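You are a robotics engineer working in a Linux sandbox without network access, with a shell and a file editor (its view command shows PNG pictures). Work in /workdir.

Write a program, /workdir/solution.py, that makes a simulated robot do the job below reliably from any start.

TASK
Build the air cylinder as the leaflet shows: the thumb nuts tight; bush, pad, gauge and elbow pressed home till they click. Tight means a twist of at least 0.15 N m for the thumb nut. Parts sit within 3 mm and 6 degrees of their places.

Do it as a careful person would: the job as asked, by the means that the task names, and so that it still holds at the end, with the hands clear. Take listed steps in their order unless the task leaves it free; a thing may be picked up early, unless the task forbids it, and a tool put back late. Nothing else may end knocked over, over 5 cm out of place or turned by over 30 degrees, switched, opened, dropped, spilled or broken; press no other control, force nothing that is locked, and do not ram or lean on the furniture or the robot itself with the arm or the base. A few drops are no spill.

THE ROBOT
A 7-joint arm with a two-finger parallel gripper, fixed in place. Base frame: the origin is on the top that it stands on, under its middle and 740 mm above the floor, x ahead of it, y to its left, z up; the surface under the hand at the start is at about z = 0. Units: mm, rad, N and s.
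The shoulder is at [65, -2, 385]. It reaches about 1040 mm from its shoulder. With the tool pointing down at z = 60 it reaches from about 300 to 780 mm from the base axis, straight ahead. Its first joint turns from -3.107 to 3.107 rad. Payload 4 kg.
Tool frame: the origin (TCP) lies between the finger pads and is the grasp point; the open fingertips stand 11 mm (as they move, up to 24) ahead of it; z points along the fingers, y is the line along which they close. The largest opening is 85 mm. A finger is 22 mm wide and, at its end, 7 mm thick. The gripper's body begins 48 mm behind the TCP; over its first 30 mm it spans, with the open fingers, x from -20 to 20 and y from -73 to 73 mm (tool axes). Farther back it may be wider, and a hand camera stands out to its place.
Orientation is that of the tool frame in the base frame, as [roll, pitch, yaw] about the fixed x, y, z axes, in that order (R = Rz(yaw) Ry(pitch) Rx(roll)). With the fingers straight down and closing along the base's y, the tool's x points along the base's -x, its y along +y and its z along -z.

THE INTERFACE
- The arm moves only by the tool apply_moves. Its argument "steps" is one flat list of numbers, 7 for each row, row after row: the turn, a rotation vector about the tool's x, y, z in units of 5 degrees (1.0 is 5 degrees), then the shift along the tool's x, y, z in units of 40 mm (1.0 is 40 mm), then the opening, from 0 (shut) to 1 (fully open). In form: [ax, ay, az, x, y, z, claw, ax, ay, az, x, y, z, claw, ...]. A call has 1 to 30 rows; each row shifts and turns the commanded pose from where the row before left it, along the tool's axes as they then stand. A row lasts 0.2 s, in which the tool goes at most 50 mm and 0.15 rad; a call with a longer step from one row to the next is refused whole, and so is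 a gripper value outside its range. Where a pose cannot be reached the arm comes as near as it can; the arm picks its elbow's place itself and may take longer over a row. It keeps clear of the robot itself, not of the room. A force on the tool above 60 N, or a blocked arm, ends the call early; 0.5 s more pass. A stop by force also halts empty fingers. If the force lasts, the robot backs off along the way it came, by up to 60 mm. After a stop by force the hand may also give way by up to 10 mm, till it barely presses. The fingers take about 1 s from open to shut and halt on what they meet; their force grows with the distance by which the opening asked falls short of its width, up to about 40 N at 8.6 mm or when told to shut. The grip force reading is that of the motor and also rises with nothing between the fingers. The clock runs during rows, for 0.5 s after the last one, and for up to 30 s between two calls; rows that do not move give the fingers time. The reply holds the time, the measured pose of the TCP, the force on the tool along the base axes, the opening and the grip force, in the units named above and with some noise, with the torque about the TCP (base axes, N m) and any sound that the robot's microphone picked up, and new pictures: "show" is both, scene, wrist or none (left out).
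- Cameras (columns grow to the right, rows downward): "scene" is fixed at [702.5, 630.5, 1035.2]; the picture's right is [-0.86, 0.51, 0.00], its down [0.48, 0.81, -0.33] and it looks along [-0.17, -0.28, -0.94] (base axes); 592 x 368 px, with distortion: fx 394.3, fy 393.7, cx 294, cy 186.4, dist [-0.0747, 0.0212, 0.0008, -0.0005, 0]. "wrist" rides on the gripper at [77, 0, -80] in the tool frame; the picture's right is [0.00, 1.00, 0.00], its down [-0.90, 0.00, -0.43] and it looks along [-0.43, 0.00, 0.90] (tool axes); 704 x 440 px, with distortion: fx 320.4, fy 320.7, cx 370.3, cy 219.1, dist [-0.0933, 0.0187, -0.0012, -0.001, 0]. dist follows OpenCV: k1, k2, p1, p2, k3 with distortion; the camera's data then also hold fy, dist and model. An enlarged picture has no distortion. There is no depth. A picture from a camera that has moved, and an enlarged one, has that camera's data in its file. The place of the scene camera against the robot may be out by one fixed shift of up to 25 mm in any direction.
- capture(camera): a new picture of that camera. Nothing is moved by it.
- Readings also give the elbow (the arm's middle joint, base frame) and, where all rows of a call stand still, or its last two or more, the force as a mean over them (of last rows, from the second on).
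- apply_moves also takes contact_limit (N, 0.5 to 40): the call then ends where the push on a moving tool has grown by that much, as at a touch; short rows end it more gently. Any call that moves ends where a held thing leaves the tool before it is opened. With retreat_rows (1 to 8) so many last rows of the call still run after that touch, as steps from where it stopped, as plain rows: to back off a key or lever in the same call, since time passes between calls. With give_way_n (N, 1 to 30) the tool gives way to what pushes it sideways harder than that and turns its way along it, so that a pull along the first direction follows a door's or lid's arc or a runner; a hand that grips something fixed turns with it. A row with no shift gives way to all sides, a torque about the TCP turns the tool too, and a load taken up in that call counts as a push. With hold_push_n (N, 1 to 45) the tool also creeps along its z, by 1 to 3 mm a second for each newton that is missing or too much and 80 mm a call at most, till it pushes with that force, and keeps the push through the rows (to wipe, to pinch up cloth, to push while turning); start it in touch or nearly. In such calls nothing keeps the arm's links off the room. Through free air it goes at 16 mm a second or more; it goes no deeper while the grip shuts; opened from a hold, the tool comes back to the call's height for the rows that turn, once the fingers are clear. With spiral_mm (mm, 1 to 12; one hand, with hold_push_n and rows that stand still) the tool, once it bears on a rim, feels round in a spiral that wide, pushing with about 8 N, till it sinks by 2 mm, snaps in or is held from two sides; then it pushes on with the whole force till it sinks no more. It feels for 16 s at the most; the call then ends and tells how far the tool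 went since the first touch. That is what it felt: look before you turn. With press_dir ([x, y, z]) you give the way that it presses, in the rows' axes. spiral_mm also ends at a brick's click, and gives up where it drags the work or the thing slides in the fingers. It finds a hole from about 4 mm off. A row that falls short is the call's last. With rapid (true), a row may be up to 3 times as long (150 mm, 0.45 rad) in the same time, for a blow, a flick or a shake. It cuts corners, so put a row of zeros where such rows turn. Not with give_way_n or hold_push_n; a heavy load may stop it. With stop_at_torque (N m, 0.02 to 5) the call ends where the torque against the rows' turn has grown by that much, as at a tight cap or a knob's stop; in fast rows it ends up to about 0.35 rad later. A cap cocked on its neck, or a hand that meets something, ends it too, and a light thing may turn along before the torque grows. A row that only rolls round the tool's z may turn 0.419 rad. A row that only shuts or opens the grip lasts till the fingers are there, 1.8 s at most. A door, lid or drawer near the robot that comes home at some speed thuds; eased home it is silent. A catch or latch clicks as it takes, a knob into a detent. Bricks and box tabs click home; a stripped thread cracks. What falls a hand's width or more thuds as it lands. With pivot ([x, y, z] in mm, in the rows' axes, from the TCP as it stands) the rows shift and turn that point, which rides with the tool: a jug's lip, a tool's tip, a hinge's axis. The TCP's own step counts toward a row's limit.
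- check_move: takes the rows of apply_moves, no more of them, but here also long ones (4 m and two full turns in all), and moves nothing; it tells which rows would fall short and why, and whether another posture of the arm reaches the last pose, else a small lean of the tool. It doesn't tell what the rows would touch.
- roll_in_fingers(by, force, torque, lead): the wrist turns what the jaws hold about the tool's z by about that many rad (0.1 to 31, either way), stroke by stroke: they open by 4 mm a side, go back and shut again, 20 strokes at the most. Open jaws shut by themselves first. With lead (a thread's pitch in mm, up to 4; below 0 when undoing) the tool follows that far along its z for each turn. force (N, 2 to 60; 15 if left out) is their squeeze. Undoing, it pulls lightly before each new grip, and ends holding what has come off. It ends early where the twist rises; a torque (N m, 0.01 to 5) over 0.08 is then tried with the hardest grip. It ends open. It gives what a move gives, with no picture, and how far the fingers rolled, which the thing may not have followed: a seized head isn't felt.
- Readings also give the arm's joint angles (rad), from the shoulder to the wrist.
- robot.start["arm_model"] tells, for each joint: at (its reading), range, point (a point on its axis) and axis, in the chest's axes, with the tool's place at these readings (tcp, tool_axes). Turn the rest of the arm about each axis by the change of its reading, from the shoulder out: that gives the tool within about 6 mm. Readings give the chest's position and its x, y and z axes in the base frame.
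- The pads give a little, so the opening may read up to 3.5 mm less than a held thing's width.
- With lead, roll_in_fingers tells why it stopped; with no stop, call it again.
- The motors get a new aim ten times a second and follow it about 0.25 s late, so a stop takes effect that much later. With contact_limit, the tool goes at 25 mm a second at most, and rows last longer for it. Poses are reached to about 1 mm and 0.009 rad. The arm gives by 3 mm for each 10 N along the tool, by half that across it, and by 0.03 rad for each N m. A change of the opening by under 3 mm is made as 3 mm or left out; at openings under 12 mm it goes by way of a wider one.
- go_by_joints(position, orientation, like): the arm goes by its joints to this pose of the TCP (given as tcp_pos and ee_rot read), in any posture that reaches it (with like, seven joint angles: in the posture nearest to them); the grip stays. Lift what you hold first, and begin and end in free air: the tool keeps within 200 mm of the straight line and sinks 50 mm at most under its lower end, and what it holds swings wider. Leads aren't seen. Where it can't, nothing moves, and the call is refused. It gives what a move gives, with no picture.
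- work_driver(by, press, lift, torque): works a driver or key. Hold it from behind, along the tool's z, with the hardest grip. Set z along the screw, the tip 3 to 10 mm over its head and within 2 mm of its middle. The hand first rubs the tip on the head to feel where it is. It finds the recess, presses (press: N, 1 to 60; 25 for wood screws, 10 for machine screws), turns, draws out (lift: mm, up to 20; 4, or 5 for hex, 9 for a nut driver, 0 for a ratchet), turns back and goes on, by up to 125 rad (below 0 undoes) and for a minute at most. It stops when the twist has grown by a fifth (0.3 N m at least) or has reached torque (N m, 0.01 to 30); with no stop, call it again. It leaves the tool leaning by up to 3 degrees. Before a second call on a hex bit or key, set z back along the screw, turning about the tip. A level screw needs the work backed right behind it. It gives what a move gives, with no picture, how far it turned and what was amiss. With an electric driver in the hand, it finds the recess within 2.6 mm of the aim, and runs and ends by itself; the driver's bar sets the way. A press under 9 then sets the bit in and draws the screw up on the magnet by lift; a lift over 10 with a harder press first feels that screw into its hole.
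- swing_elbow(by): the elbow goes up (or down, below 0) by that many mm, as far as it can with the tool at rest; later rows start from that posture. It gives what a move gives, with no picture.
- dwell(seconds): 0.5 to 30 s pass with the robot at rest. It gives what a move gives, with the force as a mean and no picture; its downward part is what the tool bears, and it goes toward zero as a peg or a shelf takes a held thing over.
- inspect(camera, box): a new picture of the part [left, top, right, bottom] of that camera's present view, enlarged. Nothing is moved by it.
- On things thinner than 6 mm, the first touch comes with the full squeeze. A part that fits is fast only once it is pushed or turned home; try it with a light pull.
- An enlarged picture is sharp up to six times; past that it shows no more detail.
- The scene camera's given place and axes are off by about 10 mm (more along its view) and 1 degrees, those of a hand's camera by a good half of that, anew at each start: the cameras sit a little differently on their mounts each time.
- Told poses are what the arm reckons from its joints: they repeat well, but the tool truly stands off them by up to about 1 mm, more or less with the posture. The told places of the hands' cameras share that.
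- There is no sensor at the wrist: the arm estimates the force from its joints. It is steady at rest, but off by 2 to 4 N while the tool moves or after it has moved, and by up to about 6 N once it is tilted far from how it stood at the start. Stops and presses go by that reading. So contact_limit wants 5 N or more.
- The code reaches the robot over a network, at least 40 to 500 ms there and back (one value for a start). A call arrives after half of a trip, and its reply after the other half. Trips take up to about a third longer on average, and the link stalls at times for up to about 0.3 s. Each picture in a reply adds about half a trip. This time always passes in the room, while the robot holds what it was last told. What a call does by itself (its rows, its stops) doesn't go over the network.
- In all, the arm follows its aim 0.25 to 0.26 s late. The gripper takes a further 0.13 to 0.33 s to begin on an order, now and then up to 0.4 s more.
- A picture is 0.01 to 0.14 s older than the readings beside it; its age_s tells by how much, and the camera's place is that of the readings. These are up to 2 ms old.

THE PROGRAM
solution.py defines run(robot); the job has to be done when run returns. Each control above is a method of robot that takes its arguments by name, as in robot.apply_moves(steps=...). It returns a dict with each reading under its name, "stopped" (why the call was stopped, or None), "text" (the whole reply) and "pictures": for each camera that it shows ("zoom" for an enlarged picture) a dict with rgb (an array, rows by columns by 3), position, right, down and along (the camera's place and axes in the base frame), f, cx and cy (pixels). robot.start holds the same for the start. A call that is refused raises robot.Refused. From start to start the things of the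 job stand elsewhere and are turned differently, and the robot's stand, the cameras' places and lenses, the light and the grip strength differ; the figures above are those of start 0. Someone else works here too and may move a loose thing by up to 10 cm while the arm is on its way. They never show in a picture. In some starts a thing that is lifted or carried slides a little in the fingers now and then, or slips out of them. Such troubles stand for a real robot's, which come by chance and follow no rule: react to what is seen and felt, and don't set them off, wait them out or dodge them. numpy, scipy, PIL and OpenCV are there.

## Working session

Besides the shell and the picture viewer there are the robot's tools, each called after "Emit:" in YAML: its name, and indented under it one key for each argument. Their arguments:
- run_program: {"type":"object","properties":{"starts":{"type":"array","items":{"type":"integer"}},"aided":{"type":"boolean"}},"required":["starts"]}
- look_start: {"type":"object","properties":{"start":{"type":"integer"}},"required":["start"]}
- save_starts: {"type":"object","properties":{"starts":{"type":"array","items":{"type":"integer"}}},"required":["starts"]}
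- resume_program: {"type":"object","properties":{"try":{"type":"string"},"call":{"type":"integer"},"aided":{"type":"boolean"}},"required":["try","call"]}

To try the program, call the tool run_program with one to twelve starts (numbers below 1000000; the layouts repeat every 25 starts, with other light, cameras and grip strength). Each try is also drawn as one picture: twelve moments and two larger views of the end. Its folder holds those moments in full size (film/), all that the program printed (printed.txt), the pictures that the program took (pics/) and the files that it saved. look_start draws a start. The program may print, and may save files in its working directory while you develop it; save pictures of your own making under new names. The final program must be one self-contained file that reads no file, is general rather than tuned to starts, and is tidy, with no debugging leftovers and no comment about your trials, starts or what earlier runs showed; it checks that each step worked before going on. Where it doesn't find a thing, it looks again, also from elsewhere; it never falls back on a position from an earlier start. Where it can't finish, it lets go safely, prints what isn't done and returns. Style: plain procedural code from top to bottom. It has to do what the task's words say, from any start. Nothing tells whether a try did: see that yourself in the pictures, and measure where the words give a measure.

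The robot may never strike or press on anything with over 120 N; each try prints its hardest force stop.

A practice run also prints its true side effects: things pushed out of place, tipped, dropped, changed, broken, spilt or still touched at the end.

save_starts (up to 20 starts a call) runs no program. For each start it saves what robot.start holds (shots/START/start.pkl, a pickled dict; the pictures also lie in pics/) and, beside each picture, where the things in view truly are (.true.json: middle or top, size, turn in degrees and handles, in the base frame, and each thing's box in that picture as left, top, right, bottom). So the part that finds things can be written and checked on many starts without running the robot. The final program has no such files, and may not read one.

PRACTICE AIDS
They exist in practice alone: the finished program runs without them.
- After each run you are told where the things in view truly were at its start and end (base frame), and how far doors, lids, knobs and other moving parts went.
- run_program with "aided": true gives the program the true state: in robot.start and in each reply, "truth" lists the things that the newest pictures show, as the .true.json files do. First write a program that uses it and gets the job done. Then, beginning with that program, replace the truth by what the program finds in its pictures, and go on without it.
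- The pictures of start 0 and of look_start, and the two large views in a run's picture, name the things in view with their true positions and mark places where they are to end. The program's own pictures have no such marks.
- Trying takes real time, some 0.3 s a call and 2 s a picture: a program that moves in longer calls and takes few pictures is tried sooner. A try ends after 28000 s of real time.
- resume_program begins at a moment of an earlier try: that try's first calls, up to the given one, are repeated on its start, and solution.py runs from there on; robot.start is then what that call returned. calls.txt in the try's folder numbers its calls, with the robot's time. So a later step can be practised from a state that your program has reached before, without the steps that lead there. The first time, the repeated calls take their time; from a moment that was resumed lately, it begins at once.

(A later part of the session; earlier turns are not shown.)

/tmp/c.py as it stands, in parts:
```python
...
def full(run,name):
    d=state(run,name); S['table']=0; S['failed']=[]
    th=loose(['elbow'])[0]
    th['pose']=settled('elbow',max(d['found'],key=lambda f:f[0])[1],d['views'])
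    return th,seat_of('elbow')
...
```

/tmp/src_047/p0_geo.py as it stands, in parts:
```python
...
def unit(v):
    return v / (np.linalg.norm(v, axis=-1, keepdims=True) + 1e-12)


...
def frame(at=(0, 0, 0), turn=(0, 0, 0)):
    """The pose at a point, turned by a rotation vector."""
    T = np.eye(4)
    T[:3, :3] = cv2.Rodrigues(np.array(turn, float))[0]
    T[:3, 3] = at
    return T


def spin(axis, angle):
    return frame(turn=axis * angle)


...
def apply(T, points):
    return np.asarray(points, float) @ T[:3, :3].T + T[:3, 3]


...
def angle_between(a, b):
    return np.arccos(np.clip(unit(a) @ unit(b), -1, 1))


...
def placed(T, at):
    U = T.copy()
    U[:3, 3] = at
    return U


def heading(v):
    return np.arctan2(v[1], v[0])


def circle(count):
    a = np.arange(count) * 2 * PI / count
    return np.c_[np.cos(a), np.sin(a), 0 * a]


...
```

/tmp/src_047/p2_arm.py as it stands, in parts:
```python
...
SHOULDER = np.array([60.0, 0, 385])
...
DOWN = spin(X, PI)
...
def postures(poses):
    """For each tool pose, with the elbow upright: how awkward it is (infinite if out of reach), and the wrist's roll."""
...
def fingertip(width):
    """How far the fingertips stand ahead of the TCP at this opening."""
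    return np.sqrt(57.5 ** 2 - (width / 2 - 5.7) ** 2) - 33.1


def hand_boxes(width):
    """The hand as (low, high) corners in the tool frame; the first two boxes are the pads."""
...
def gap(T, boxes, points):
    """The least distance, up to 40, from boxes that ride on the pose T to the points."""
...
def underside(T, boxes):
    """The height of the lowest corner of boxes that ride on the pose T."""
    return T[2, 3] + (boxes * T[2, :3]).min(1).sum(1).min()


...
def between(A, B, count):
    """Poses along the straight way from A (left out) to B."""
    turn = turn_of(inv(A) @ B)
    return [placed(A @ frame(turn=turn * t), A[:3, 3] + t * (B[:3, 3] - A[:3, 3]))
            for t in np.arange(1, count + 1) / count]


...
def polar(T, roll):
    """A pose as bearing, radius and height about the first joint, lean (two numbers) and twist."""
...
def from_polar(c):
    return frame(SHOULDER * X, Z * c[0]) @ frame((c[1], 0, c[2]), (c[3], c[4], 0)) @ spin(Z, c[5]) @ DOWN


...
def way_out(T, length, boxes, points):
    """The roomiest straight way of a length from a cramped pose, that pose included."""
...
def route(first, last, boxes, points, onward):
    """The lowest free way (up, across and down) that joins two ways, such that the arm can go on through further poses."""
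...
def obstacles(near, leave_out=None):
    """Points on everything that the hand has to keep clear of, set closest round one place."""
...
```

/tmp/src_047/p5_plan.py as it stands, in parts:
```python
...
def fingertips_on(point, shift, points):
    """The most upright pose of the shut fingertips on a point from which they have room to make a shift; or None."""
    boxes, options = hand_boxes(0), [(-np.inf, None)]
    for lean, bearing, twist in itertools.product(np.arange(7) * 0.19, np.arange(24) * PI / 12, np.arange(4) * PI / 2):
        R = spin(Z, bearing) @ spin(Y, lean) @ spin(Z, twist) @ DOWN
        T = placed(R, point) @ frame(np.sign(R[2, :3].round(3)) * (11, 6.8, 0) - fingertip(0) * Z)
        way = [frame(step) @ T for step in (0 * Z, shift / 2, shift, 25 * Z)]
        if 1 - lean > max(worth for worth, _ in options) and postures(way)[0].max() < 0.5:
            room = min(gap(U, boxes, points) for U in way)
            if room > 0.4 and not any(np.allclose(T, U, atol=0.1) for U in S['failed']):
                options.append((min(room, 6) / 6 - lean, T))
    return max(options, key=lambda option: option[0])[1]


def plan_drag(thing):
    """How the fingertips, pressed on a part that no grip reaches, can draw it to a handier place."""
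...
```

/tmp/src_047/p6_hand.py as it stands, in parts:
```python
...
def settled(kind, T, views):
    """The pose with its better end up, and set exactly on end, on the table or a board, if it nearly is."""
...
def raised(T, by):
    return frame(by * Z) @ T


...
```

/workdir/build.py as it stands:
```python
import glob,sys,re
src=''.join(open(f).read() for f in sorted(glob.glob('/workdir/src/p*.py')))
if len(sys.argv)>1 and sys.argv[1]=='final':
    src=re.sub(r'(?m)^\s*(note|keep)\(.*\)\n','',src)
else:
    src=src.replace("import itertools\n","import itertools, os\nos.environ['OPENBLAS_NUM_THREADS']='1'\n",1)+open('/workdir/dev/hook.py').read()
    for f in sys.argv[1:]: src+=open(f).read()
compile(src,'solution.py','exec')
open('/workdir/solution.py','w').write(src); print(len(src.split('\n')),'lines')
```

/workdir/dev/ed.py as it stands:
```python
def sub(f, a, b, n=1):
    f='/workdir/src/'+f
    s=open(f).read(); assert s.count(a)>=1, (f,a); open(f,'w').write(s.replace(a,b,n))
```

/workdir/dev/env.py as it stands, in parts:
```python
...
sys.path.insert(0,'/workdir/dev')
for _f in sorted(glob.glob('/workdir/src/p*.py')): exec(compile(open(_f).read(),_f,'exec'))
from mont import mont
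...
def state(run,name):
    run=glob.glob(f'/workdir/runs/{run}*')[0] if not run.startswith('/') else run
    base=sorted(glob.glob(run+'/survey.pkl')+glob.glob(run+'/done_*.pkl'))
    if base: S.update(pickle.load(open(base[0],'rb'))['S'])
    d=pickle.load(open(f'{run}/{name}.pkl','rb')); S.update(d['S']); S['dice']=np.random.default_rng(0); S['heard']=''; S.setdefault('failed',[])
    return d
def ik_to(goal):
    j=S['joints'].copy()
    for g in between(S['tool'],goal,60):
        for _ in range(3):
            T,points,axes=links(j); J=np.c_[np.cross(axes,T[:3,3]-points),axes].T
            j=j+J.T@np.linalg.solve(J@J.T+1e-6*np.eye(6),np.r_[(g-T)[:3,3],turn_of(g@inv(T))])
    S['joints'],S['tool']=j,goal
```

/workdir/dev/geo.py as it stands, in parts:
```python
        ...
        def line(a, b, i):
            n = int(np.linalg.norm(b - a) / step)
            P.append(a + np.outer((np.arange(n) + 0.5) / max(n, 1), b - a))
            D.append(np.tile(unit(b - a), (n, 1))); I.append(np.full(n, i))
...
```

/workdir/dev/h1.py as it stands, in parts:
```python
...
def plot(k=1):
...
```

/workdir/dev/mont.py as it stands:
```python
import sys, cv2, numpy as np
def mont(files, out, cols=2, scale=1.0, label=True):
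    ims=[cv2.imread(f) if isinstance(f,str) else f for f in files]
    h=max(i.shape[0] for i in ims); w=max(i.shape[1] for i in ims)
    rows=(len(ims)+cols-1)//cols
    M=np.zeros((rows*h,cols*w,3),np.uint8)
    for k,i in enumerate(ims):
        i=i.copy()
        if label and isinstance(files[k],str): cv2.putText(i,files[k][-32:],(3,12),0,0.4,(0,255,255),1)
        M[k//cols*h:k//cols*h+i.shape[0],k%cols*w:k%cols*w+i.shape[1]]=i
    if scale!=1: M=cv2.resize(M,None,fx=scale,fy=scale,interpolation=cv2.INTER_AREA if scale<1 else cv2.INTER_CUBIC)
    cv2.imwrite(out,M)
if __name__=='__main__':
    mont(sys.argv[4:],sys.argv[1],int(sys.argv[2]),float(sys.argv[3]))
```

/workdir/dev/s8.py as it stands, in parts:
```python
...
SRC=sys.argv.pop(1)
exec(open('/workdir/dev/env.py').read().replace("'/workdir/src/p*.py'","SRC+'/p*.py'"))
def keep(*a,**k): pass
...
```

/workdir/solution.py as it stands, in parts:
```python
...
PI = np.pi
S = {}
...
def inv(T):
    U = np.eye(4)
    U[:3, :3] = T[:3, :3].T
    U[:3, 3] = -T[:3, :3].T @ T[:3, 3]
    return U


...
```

Emit:
run_program:
  starts: [371]

```text
start 371: the program ran to its end; ended at 2542 s after 1055 calls; force stops 0; side effects: none; picture: runs/048_start371/film.png
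truly, at the start (base frame, mm): clear barrel middle [316.0, -204.0, 35.0], turned 104.0 degrees; piston middle [591.0, 3.0, 17.0], turned 150.0 degrees; stop tube middle [581.0, -234.0, 18.0], turned -36.0 degrees; bumper ring middle [352.0, -57.0, 14.0], turned 40.0 degrees; return spring middle [615.0, -17.0, 22.0], turned 81.0 degrees; front cap middle [442.0, -260.0, 17.0], turned -3.0 degrees; thumb nut middle [684.0, -87.0, 11.0], turned 76.0 degrees; thumb nut middle [667.0, -38.0, 11.0], turned 17.0 degrees; thumb nut middle [577.0, -412.0, 11.0], turned -1.0 degrees; thumb nut middle [941.0, -178.0, 11.0], turned -98.0 degrees; guide bush middle [373.0, 145.0, 13.0], turned 37.0 degrees; rod pad middle [760.0, -333.0, 19.0], turned -40.0 degrees; small gauge middle [718.0, -174.0, 17.0], turned 36.0 degrees; port elbow middle [625.0, -454.0, 18.0], turned 99.0 degrees; solenoid coil middle [332.0, 204.0, 22.0], turned -45.0 degrees; solenoid coil middle [281.0, 255.0, 22.0], turned -45.0 degrees
truly, at the end (base frame, mm): clear barrel middle [563.0, -172.0, 65.0], turned 104.0 degrees; piston middle [564.0, -173.0, 102.0], turned 116.0 degrees; front cap middle [564.0, -173.0, 111.0], turned 45.0 degrees; thumb nut middle [520.0, -172.0, 126.0], turned 148.0 degrees; thumb nut middle [607.0, -172.0, 126.0], turned -126.0 degrees; thumb nut middle [564.0, -216.0, 126.0], turned -38.0 degrees; thumb nut middle [564.0, -128.0, 126.0], turned -172.0 degrees; guide bush middle [564.0, -173.0, 125.0], turned -37.0 degrees; rod pad middle [564.0, -173.0, 168.0], turned -10.0 degrees; small gauge middle [510.0, -118.0, 37.0], turned -115.0 degrees; port elbow middle [614.0, -229.0, 39.0], turned -44.0 degrees; nut board middle [728.0, -322.0, 11.0], turned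 -45.0 degrees; air cylinder leaflet middle [789.0, 31.0, 133.0], turned -45.0 degrees; piston board middle [414.0, -8.0, 14.0], turned -45.0 degrees
The air cylinder is built.
```

```bash
cd /workdir; cp dev/final_047.py solution.py; tail -1 runs/048_start371/log.txt; ls -l --time-style=full-iso runs/048_start371/{solution.py,survey.pkl,log.txt} | cut -c24-; grep -n -E "  at [0-9.]+ \[ ?9[0-9][0-9]\.|\] plan open|drag|TROUBLE" runs/048_start371/log.txt | cut -c1-170; ls runs/048_start371 | grep -E "locate|done_nut" | tr '\n' ' '; for r in 040_start296 042_start321 045_start346; do echo; echo == $r;  grep -n -E "  at [0-9.]+ \[ ?9[0-9][0-9]\.|\] plan open|drag" runs/$r/log.txt | cut -c1-150; done; uptime
```

```text
[1055 2542s] end real 3239.87 cpu 172.64
t    36867 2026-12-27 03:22:39.685448112 +0000 runs/048_start371/log.txt
t   108667 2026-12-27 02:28:38.743030678 +0000 runs/048_start371/solution.py
t 23703640 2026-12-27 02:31:20.213318225 +0000 runs/048_start371/survey.pkl
72:[154 358s] plan open None None [] -150.47
73:[160 376s] drag from [ 1.5 -0.5 -0.7] [-3.7  1.9  8.2] [-52.9 -72.8   0. ]
74:[161 383s] dragged [-52.  -74.5  -5.3] [2.  1.4 0.6]
191:[464 1223s]   at 1.98 [ 940.8 -179.     0. ] tilt 0.56 low -0.00 moved [-1.   0.3  0.7]
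198:[510 1340s]   at 1.99 [ 940.2 -179.6    0. ] tilt 0.57 low -0.00 moved [-0.9  0.2  0.5]
205:[558 1480s]   at 1.99 [ 940.9 -179.2    0. ] tilt 1.01 low -0.00 moved [-2.9 -0.9  1.3]
206:[558 1480s] plan open None None [] -128.73
207:[564 1501s] drag from [ 2.4 -0.4 -1.6] [-3.1  2.1  5.8] [-72.8 -52.9   0. ]
208:[565 1508s] dragged [-67.2 -52.3  -1.7] [2.9 2.7 3.1]
done_nut330.pkl done_nut412.pkl done_nut457.pkl done_nut615.pkl locate1021.pkl locate109.pkl locate128.pkl locate154.pkl locate166.pkl locate170.pkl locate195.pkl locate223.pkl locate250.pkl locate278.pkl locate334.pkl locate347.pkl locate370.pkl locate417.pkl locate464.pkl locate510.pkl locate558.pkl locate570.pkl locate62.pkl locate878.pkl locate91.pkl locate912.pkl locate943.pkl locate979.pkl locate998.pkl 
== 040_start296
211:[513 1245s]   at 1.92 [ 940.2 -178.9    0. ] tilt 0.40 low -0.00 moved [-0.8 -0.2  0.1]
218:[561 1365s]   at 1.95 [ 940.9 -178.6    0. ] tilt 0.51 low -0.00 moved [-1.2 -0.6  0.4]
232:[610 1501s]   at 1.96 [ 940.1 -178.5    0. ] tilt 0.41 low -0.00 moved [-2.8 -1.3  1.3]
233:[610 1501s] plan open None None [] -112.44
234:[616 1520s] drag from [ 0.9 -0.  -2.1] [-3.9  1.6  6.7] [-26.5 -36.4   0. ]
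235:[617 1524s] dragged [-23.3 -33.8  -2.1] [1.1 3.9 4.5]
237:[622 1533s]   at 1.98 [ 912.8 -214.7    0. ] tilt 0.30 low -0.00 moved [-8.7 -9.   0.2]

== 042_start321
197:[499 1154s]   at 1.96 [ 941.5 -178.4    0. ] tilt 0.48 low -0.00 moved [ 0.6 -0.  -0.3]
204:[546 1263s]   at 1.99 [ 941.4 -178.5    0. ] tilt 0.45 low -0.00 moved [ 0.4 -0.   0.3]
211:[593 1383s]   at 2.00 [ 940.6 -178.4    0. ] tilt 0.74 low -0.00 moved [-0.9 -0.2  2.1]
212:[593 1383s] plan open None None [] 174.73
213:[597 1399s] drag from [ 2.1  0.2 -1.9] [-2.1  1.   7.1] [-85.6 -27.8   0. ]
214:[599 1406s] dragged [-80.7 -25.6  -2.1] [3.6 0.9 7.4]

== 045_start346
72:[155 360s] plan open None None [] 72.71
73:[161 383s] drag from [ 0.7 -0.5 -5. ] [-2.4  0.3  6.9] [-27.8 -85.6   0. ]
74:[163 391s] dragged [-28.7 -87.6  -9.2] [-0.1  1.5 -1.3]
188:[448 1192s]   at 1.96 [ 940.5 -178.3    0. ] tilt 0.29 low -0.00 moved [ 0.3 -0.   0.3]
195:[494 1316s]   at 2.00 [ 940.2 -178.2    0. ] tilt 0.24 low -0.00 moved [ 0.1 -0.1  0.1]
204:[543 1452s]   at 1.99 [ 940.6 -178.1    0. ] tilt 0.27 low -0.00 moved [-1.8 -0.7 -0.1]
205:[543 1452s] plan open None None [] 68.98
206:[549 1472s] drag from [ 1.7 -0.7 -2.2] [-2.2  1.1  6.7] [-72.8 -52.9   0. ]
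207:[550 1480s] dragged [-67.4 -51.4  -2.2] [5.  1.8 4.6]
 03:29:45 up 21:37,  0 users,  load average: 0.15, 0.21, 0.13
```

```bash
cd /workdir; cat > dev/f1.py <<'EOF'
exec(open('/workdir/dev/env.py').read())
def keep(*a,**k): pass
_D=dict(calls=0)
import matplotlib; matplotlib.use('Agg'); import matplotlib.pyplot as plt
fig,ax=plt.subplots(1,3,figsize=(15,5.2))
for a,name in zip(ax,('locate464','locate510','locate558')):
    S.clear(); d=state('048_start371',name)
    th=[t for t in S['things'] if t['kind']=='nut' and not t['fitted']][0]
    th['pose']=settled('nut',d['found'][0][1],d['views'])
    t=time.time(); m=plan_drag(th); print(name,th['pose'][:3,3],m and m['shift'],'%.1fs'%(time.time()-t),len(S['clutter']))
    U=inv(S['fixture']); C=apply(U,S['clutter']); p=apply(U,th['pose'][:3,3]); R=apply(U,S['room']); R=R[R[:,2]<60]
    a.scatter(R[:,0],R[:,1],c='r',s=2); C=C[np.argsort(C[:,2])]; sc=a.scatter(C[:,0],C[:,1],c=C[:,2],s=6,vmin=0,vmax=150); a.plot(*p[:2],'m*',ms=14)
    b=apply(U,[0,0,0]); a.plot([p[0],b[0]],[p[1],b[1]],'k:'); a.set_xlim(p[0]-250,p[0]+150); a.set_ylim(p[1]-250,p[1]+150); a.set_aspect(1); a.set_title(name)
plt.colorbar(sc); plt.tight_layout(); plt.savefig('/tmp/f1.png',dpi=80)
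EOF
timeout 200 python3 dev/f1.py
```

```text
Traceback (most recent call last):
  File "/workdir/dev/f1.py", line 4, in <module>
    import matplotlib; matplotlib.use('Agg'); import matplotlib.pyplot as plt
    ^^^^^^^^^^^^^^^^^
ModuleNotFoundError: No module named 'matplotlib'
```

```bash
cd /workdir; cat > dev/f1.py <<'EOF'
exec(open('/workdir/dev/env.py').read())
def keep(*a,**k): pass
_D=dict(calls=0)
ims=[]
for name in ('locate464','locate510','locate558'):
    S.clear(); d=state('048_start371',name)
    th=[t for t in S['things'] if t['kind']=='nut' and not t['fitted']][0]
    th['pose']=settled('nut',d['found'][0][1],d['views'])
    t=time.time(); m=plan_drag(th); print(name,th['pose'][:3,3],m and m['shift'],'%.1fs'%(time.time()-t),len(S['clutter']))
    U=inv(S['fixture']); C=apply(U,S['clutter']); p=apply(U,th['pose'][:3,3]); R=apply(U,S['room']); R=R[R[:,2]<60]
    im=np.full((400,400,3),255,np.uint8); px=lambda q:(int(q[0]-p[0]+250),int(150-(q[1]-p[1])))
    for q in C[np.argsort(C[:,2])]: cv2.circle(im,px(q),2,(200,200,200) if q[2]<10 else (0,160,0) if q[2]<30 else (255,0,0) if q[2]<80 else (0,0,0),-1)
    for q in R: cv2.circle(im,px(q),1,(0,0,255),-1)
    cv2.circle(im,px(p),11,(255,0,255),2); cv2.line(im,px(p),px(apply(U,[0,0,0])),(0,140,255),1); ims.append(im)
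cv2.imwrite('/tmp/f1.png',np.hstack(ims))
EOF
timeout 200 python3 dev/f1.py
```

```text
locate464 [ 940.82 -179.02    0.  ] None 5.1s 49410
locate510 [ 940.15 -179.59    0.  ] None 4.9s 49410
locate558 [ 940.86 -179.2     0.  ] None 4.9s 49410
```

View /tmp/f1.png

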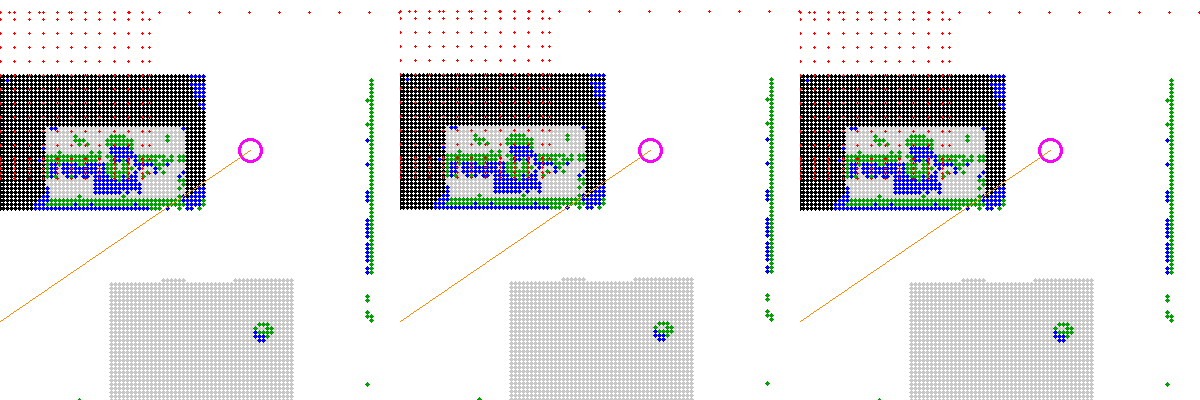

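```bash
cd /workdir; cat > dev/f2.py <<'EOF'
exec(open('/workdir/dev/env.py').read())
def keep(*a,**k): pass
_D=dict(calls=0)
for run,names in (('048_start371',('done_nut457','done_nut615')),):
  for name in names:
    S.clear(); d=state(run,name)
    S['things']=[t for t in S['things'] if t['fitted'] or t['kind']!='nut']
    th=dict(kind='nut',pose=frame((940.8,-179,0)),fitted=False); S['things'].append(th)
    pts=obstacles(np.array([940.8,-179,10]),th); U=inv(S['fixture']); boxes=hand_boxes(0)
    C=apply(U,S['clutter']); C=C[(C[:,0]>120)&(C[:,0]<300)&(C[:,1]>170)&(C[:,2]>12)]
    print(name,'nut',apply(U,th['pose'][:3,3]),'xmax',C[:,0].max())
    for y0 in range(190,330,16):
        k=(C[:,1]>=y0)&(C[:,1]<y0+16)
        if k.any(): print('   y',y0,'zmax',C[k,2].max().round(),'xmax',C[k,0].max().round(), 'xmax(z>60)',C[k&(C[:,2]>60),0].max(initial=0).round())
    out=[]
    for off in (0,6):
      point=np.array([940.8,-179,21])+off*unit(np.array([-.5,-.85,0]))
      for lean,bearing,twist in itertools.product(np.arange(0.5,1.45,0.095),np.arange(48)*PI/24,np.arange(8)*PI/4):
        R=spin(Z,bearing)@spin(Y,lean)@spin(Z,twist)@DOWN
        T=placed(R,point)@frame(np.sign(R[2,:3].round(3))*(11,6.8,0)-fingertip(0)*Z)
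        way=[T,raised(T,25)]
        if postures(way)[0].max()<.5:
            out.append((round(float(min(gap(W,boxes,pts) for W in way)),1),round(underside(T,boxes[2:]),1),off,round(lean,2),round(np.degrees(bearing)),round(np.degrees(twist))))
    for o in sorted(out,reverse=True)[:8]: print('  ',*o)
    print('  plan',plan_drag(th) is not None)
EOF
timeout 250 python3 dev/f2.py
```

```text
done_nut457 nut [270.41 262.77   0.27] xmax 224.0000000000001
   y 190 zmax 46.0 xmax 220.0 xmax(z>60) 0.0
   y 206 zmax 282.0 xmax 224.0 xmax(z>60) 212.0
   y 222 zmax 282.0 xmax 224.0 xmax(z>60) 224.0
   y 238 zmax 282.0 xmax 224.0 xmax(z>60) 224.0
   y 254 zmax 282.0 xmax 224.0 xmax(z>60) 224.0
   y 270 zmax 282.0 xmax 224.0 xmax(z>60) 224.0
   y 286 zmax 282.0 xmax 224.0 xmax(z>60) 224.0
   y 302 zmax 282.0 xmax 224.0 xmax(z>60) 224.0
   y 318 zmax 282.0 xmax 224.0 xmax(z>60) 224.0
   9.0 15.8 6 0.97 202 90
   8.1 7.2 6 1.07 202 270
   8.1 7.2 6 1.07 202 90
   6.2 -1.2 6 1.16 202 270
   6.2 -1.2 6 1.16 202 90
   4.2 20.0 6 0.88 202 90
   3.1 15.8 0 0.97 202 90
   2.6 7.2 0 1.07 202 270
  plan False
done_nut615 nut [270.41 262.77   0.27] xmax 228.0
   y 206 zmax 46.0 xmax 224.0 xmax(z>60) 0.0
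   y 222 zmax 46.0 xmax 224.0 xmax(z>60) 0.0
   y 238 zmax 282.0 xmax 224.0 xmax(z>60) 224.0
   y 254 zmax 282.0 xmax 224.0 xmax(z>60) 224.0
   y 270 zmax 282.0 xmax 224.0 xmax(z>60) 224.0
   y 286 zmax 282.0 xmax 224.0 xmax(z>60) 224.0
   y 302 zmax 282.0 xmax 224.0 xmax(z>60) 224.0
   y 318 zmax 282.0 xmax 228.0 xmax(z>60) 224.0
   12.0 20.0 6 0.88 202 90
   10.1 15.8 6 0.97 202 90
   10.1 7.8 6 1.16 202 135
   9.4 7.2 6 1.07 202 270
   9.4 7.2 6 1.07 202 90
   7.4 0.8 6 1.16 202 315
   6.9 20.0 0 0.88 202 90
   6.8 -0.2 0 1.26 202 135
  plan True
```

```bash
cd /workdir; cat > /tmp/e3.py <<'EOF'
exec(open('/workdir/dev/ed.py').read())
sub('p5_plan.py','''itertools.product(np.arange(7) * 0.19, np.arange(24) * PI / 12, np.arange(4) * PI / 2):''','''itertools.product(np.arange(7) * 0.19, np.arange(48) * PI / 24, np.arange(4) * PI / 2):''')
EOF
python3 /tmp/e3.py; cat > dev/f3.py <<'EOF'
import sys
SRC=sys.argv.pop(1)
exec(open('/workdir/dev/env.py').read().replace("'/workdir/src/p*.py'","SRC+'/p*.py'"))
def keep(*a,**k): pass
_D=dict(calls=0)
for run in ('048_start371','045_start346','042_start321','040_start296'):
    names=sorted((os.path.basename(f)[:-4] for f in glob.glob(f'/workdir/runs/{run}/done_nut*.pkl')),key=lambda n:int(n[8:]))
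    for name in names[2:4]:
        S.clear(); d=state(run,name); S['failed']=[]
        S['things']=[t for t in S['things'] if t['fitted'] or t['kind']!='nut']
        th=dict(kind='nut',pose=frame((940.8,-178.6,0)),fitted=False); S['things'].append(th)
        t=time.time(); m=plan_drag(th); info=None
        if m:
            T=m['tool']; pts=obstacles(T[:3,3],th)
            info=(m['shift'].round(),'lean %.0f'%np.degrees(angle_between(T[:3,2],-Z)),'room %.1f'%gap(T,hand_boxes(0),pts),'under %.1f'%underside(T,hand_boxes(0)[2:]))
            S['tool']=from_polar([heading(T[:3,3]-SHOULDER),470,380,0,0,0]); j=S['joints']
            goal=raised(T,25); boxes=hand_boxes(0); onward=between(goal,T,2)
            S['joints']=np.array([polar(S['tool'],0)[0],.45,0,1.35,0,1.33,0]); ik_to(S['tool']); S['width']=0; S['held']=None
            info+=('route',any(route(way_out(S['tool'],l,boxes,obstacles(goal[:3,3])),way_out(goal,l,boxes,obstacles(goal[:3,3]))[::-1],boxes,obstacles(goal[:3,3]),onward) is not None for l in (0,60,140)))
        print(run,name,info,'%.1fs'%(time.time()-t),flush=True)
EOF
export OMP_NUM_THREADS=1 OPENBLAS_NUM_THREADS=1; (timeout 170 python3 dev/f3.py /tmp/src_047 > /tmp/a.txt 2>&1 &); timeout 170 python3 dev/f3.py /workdir/src > /tmp/b.txt 2>&1; sleep 1; cat /tmp/a.txt; echo; cat /tmp/b.txt
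```

```text
048_start371 done_nut457 None 4.7s
048_start371 done_nut615 None 4.4s
045_start346 done_nut444 None 4.7s
045_start346 done_nut602 (array([-26., -36.,   0.]), 'lean 44', 'room 1.9', 'under 21.1', 'route', True) 2.4s
042_start321 done_nut493 None 5.1s
042_start321 done_nut648 None 4.6s
040_start296 done_nut508 None 4.8s
040_start296 done_nut666 (array([-26., -36.,   0.]), 'lean 44', 'room 1.4', 'under 21.1', 'route', True) 2.7s

048_start371 done_nut457 None 8.6s
048_start371 done_nut615 (array([-14., -43.,   0.]), 'lean 54', 'room 1.8', 'under 18.0', 'route', True) 2.4s
045_start346 done_nut444 (array([-73., -53.,   0.]), 'lean 54', 'room 1.8', 'under 18.0', 'route', True) 2.7s
045_start346 done_nut602 (array([-26., -36.,   0.]), 'lean 54', 'room 5.3', 'under 18.0', 'route', True) 2.5s
042_start321 done_nut493 (array([-73., -53.,   0.]), 'lean 54', 'room 1.8', 'under 18.0', 'route', True) 6.6s
042_start321 done_nut648 (array([-14., -43.,   0.]), 'lean 54', 'room 3.8', 'under 18.0', 'route', True) 2.6s
040_start296 done_nut508 (array([-14., -43.,   0.]), 'lean 54', 'room 2.1', 'under 18.0', 'route', True) 7.5s
040_start296 done_nut666 (array([-26., -36.,   0.]), 'lean 54', 'room 4.9', 'under 18.0', 'route', True) 2.8s
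```

```bash
cd /workdir; python3 build.py final; diff dev/final_047.py solution.py; grep -cE "note\(|keep\(|_D\b|_tb|open\(|pickle" solution.py; python3 -c "import ast;ast.parse(open('solution.py').read())"; cp solution.py dev/final_049.py
```

```text
2101 lines
1501c1501
<     for lean, bearing, twist in itertools.product(np.arange(7) * 0.19, np.arange(24) * PI / 12, np.arange(4) * PI / 2):
---
>     for lean, bearing, twist in itertools.product(np.arange(7) * 0.19, np.arange(48) * PI / 24, np.arange(4) * PI / 2):
0
```

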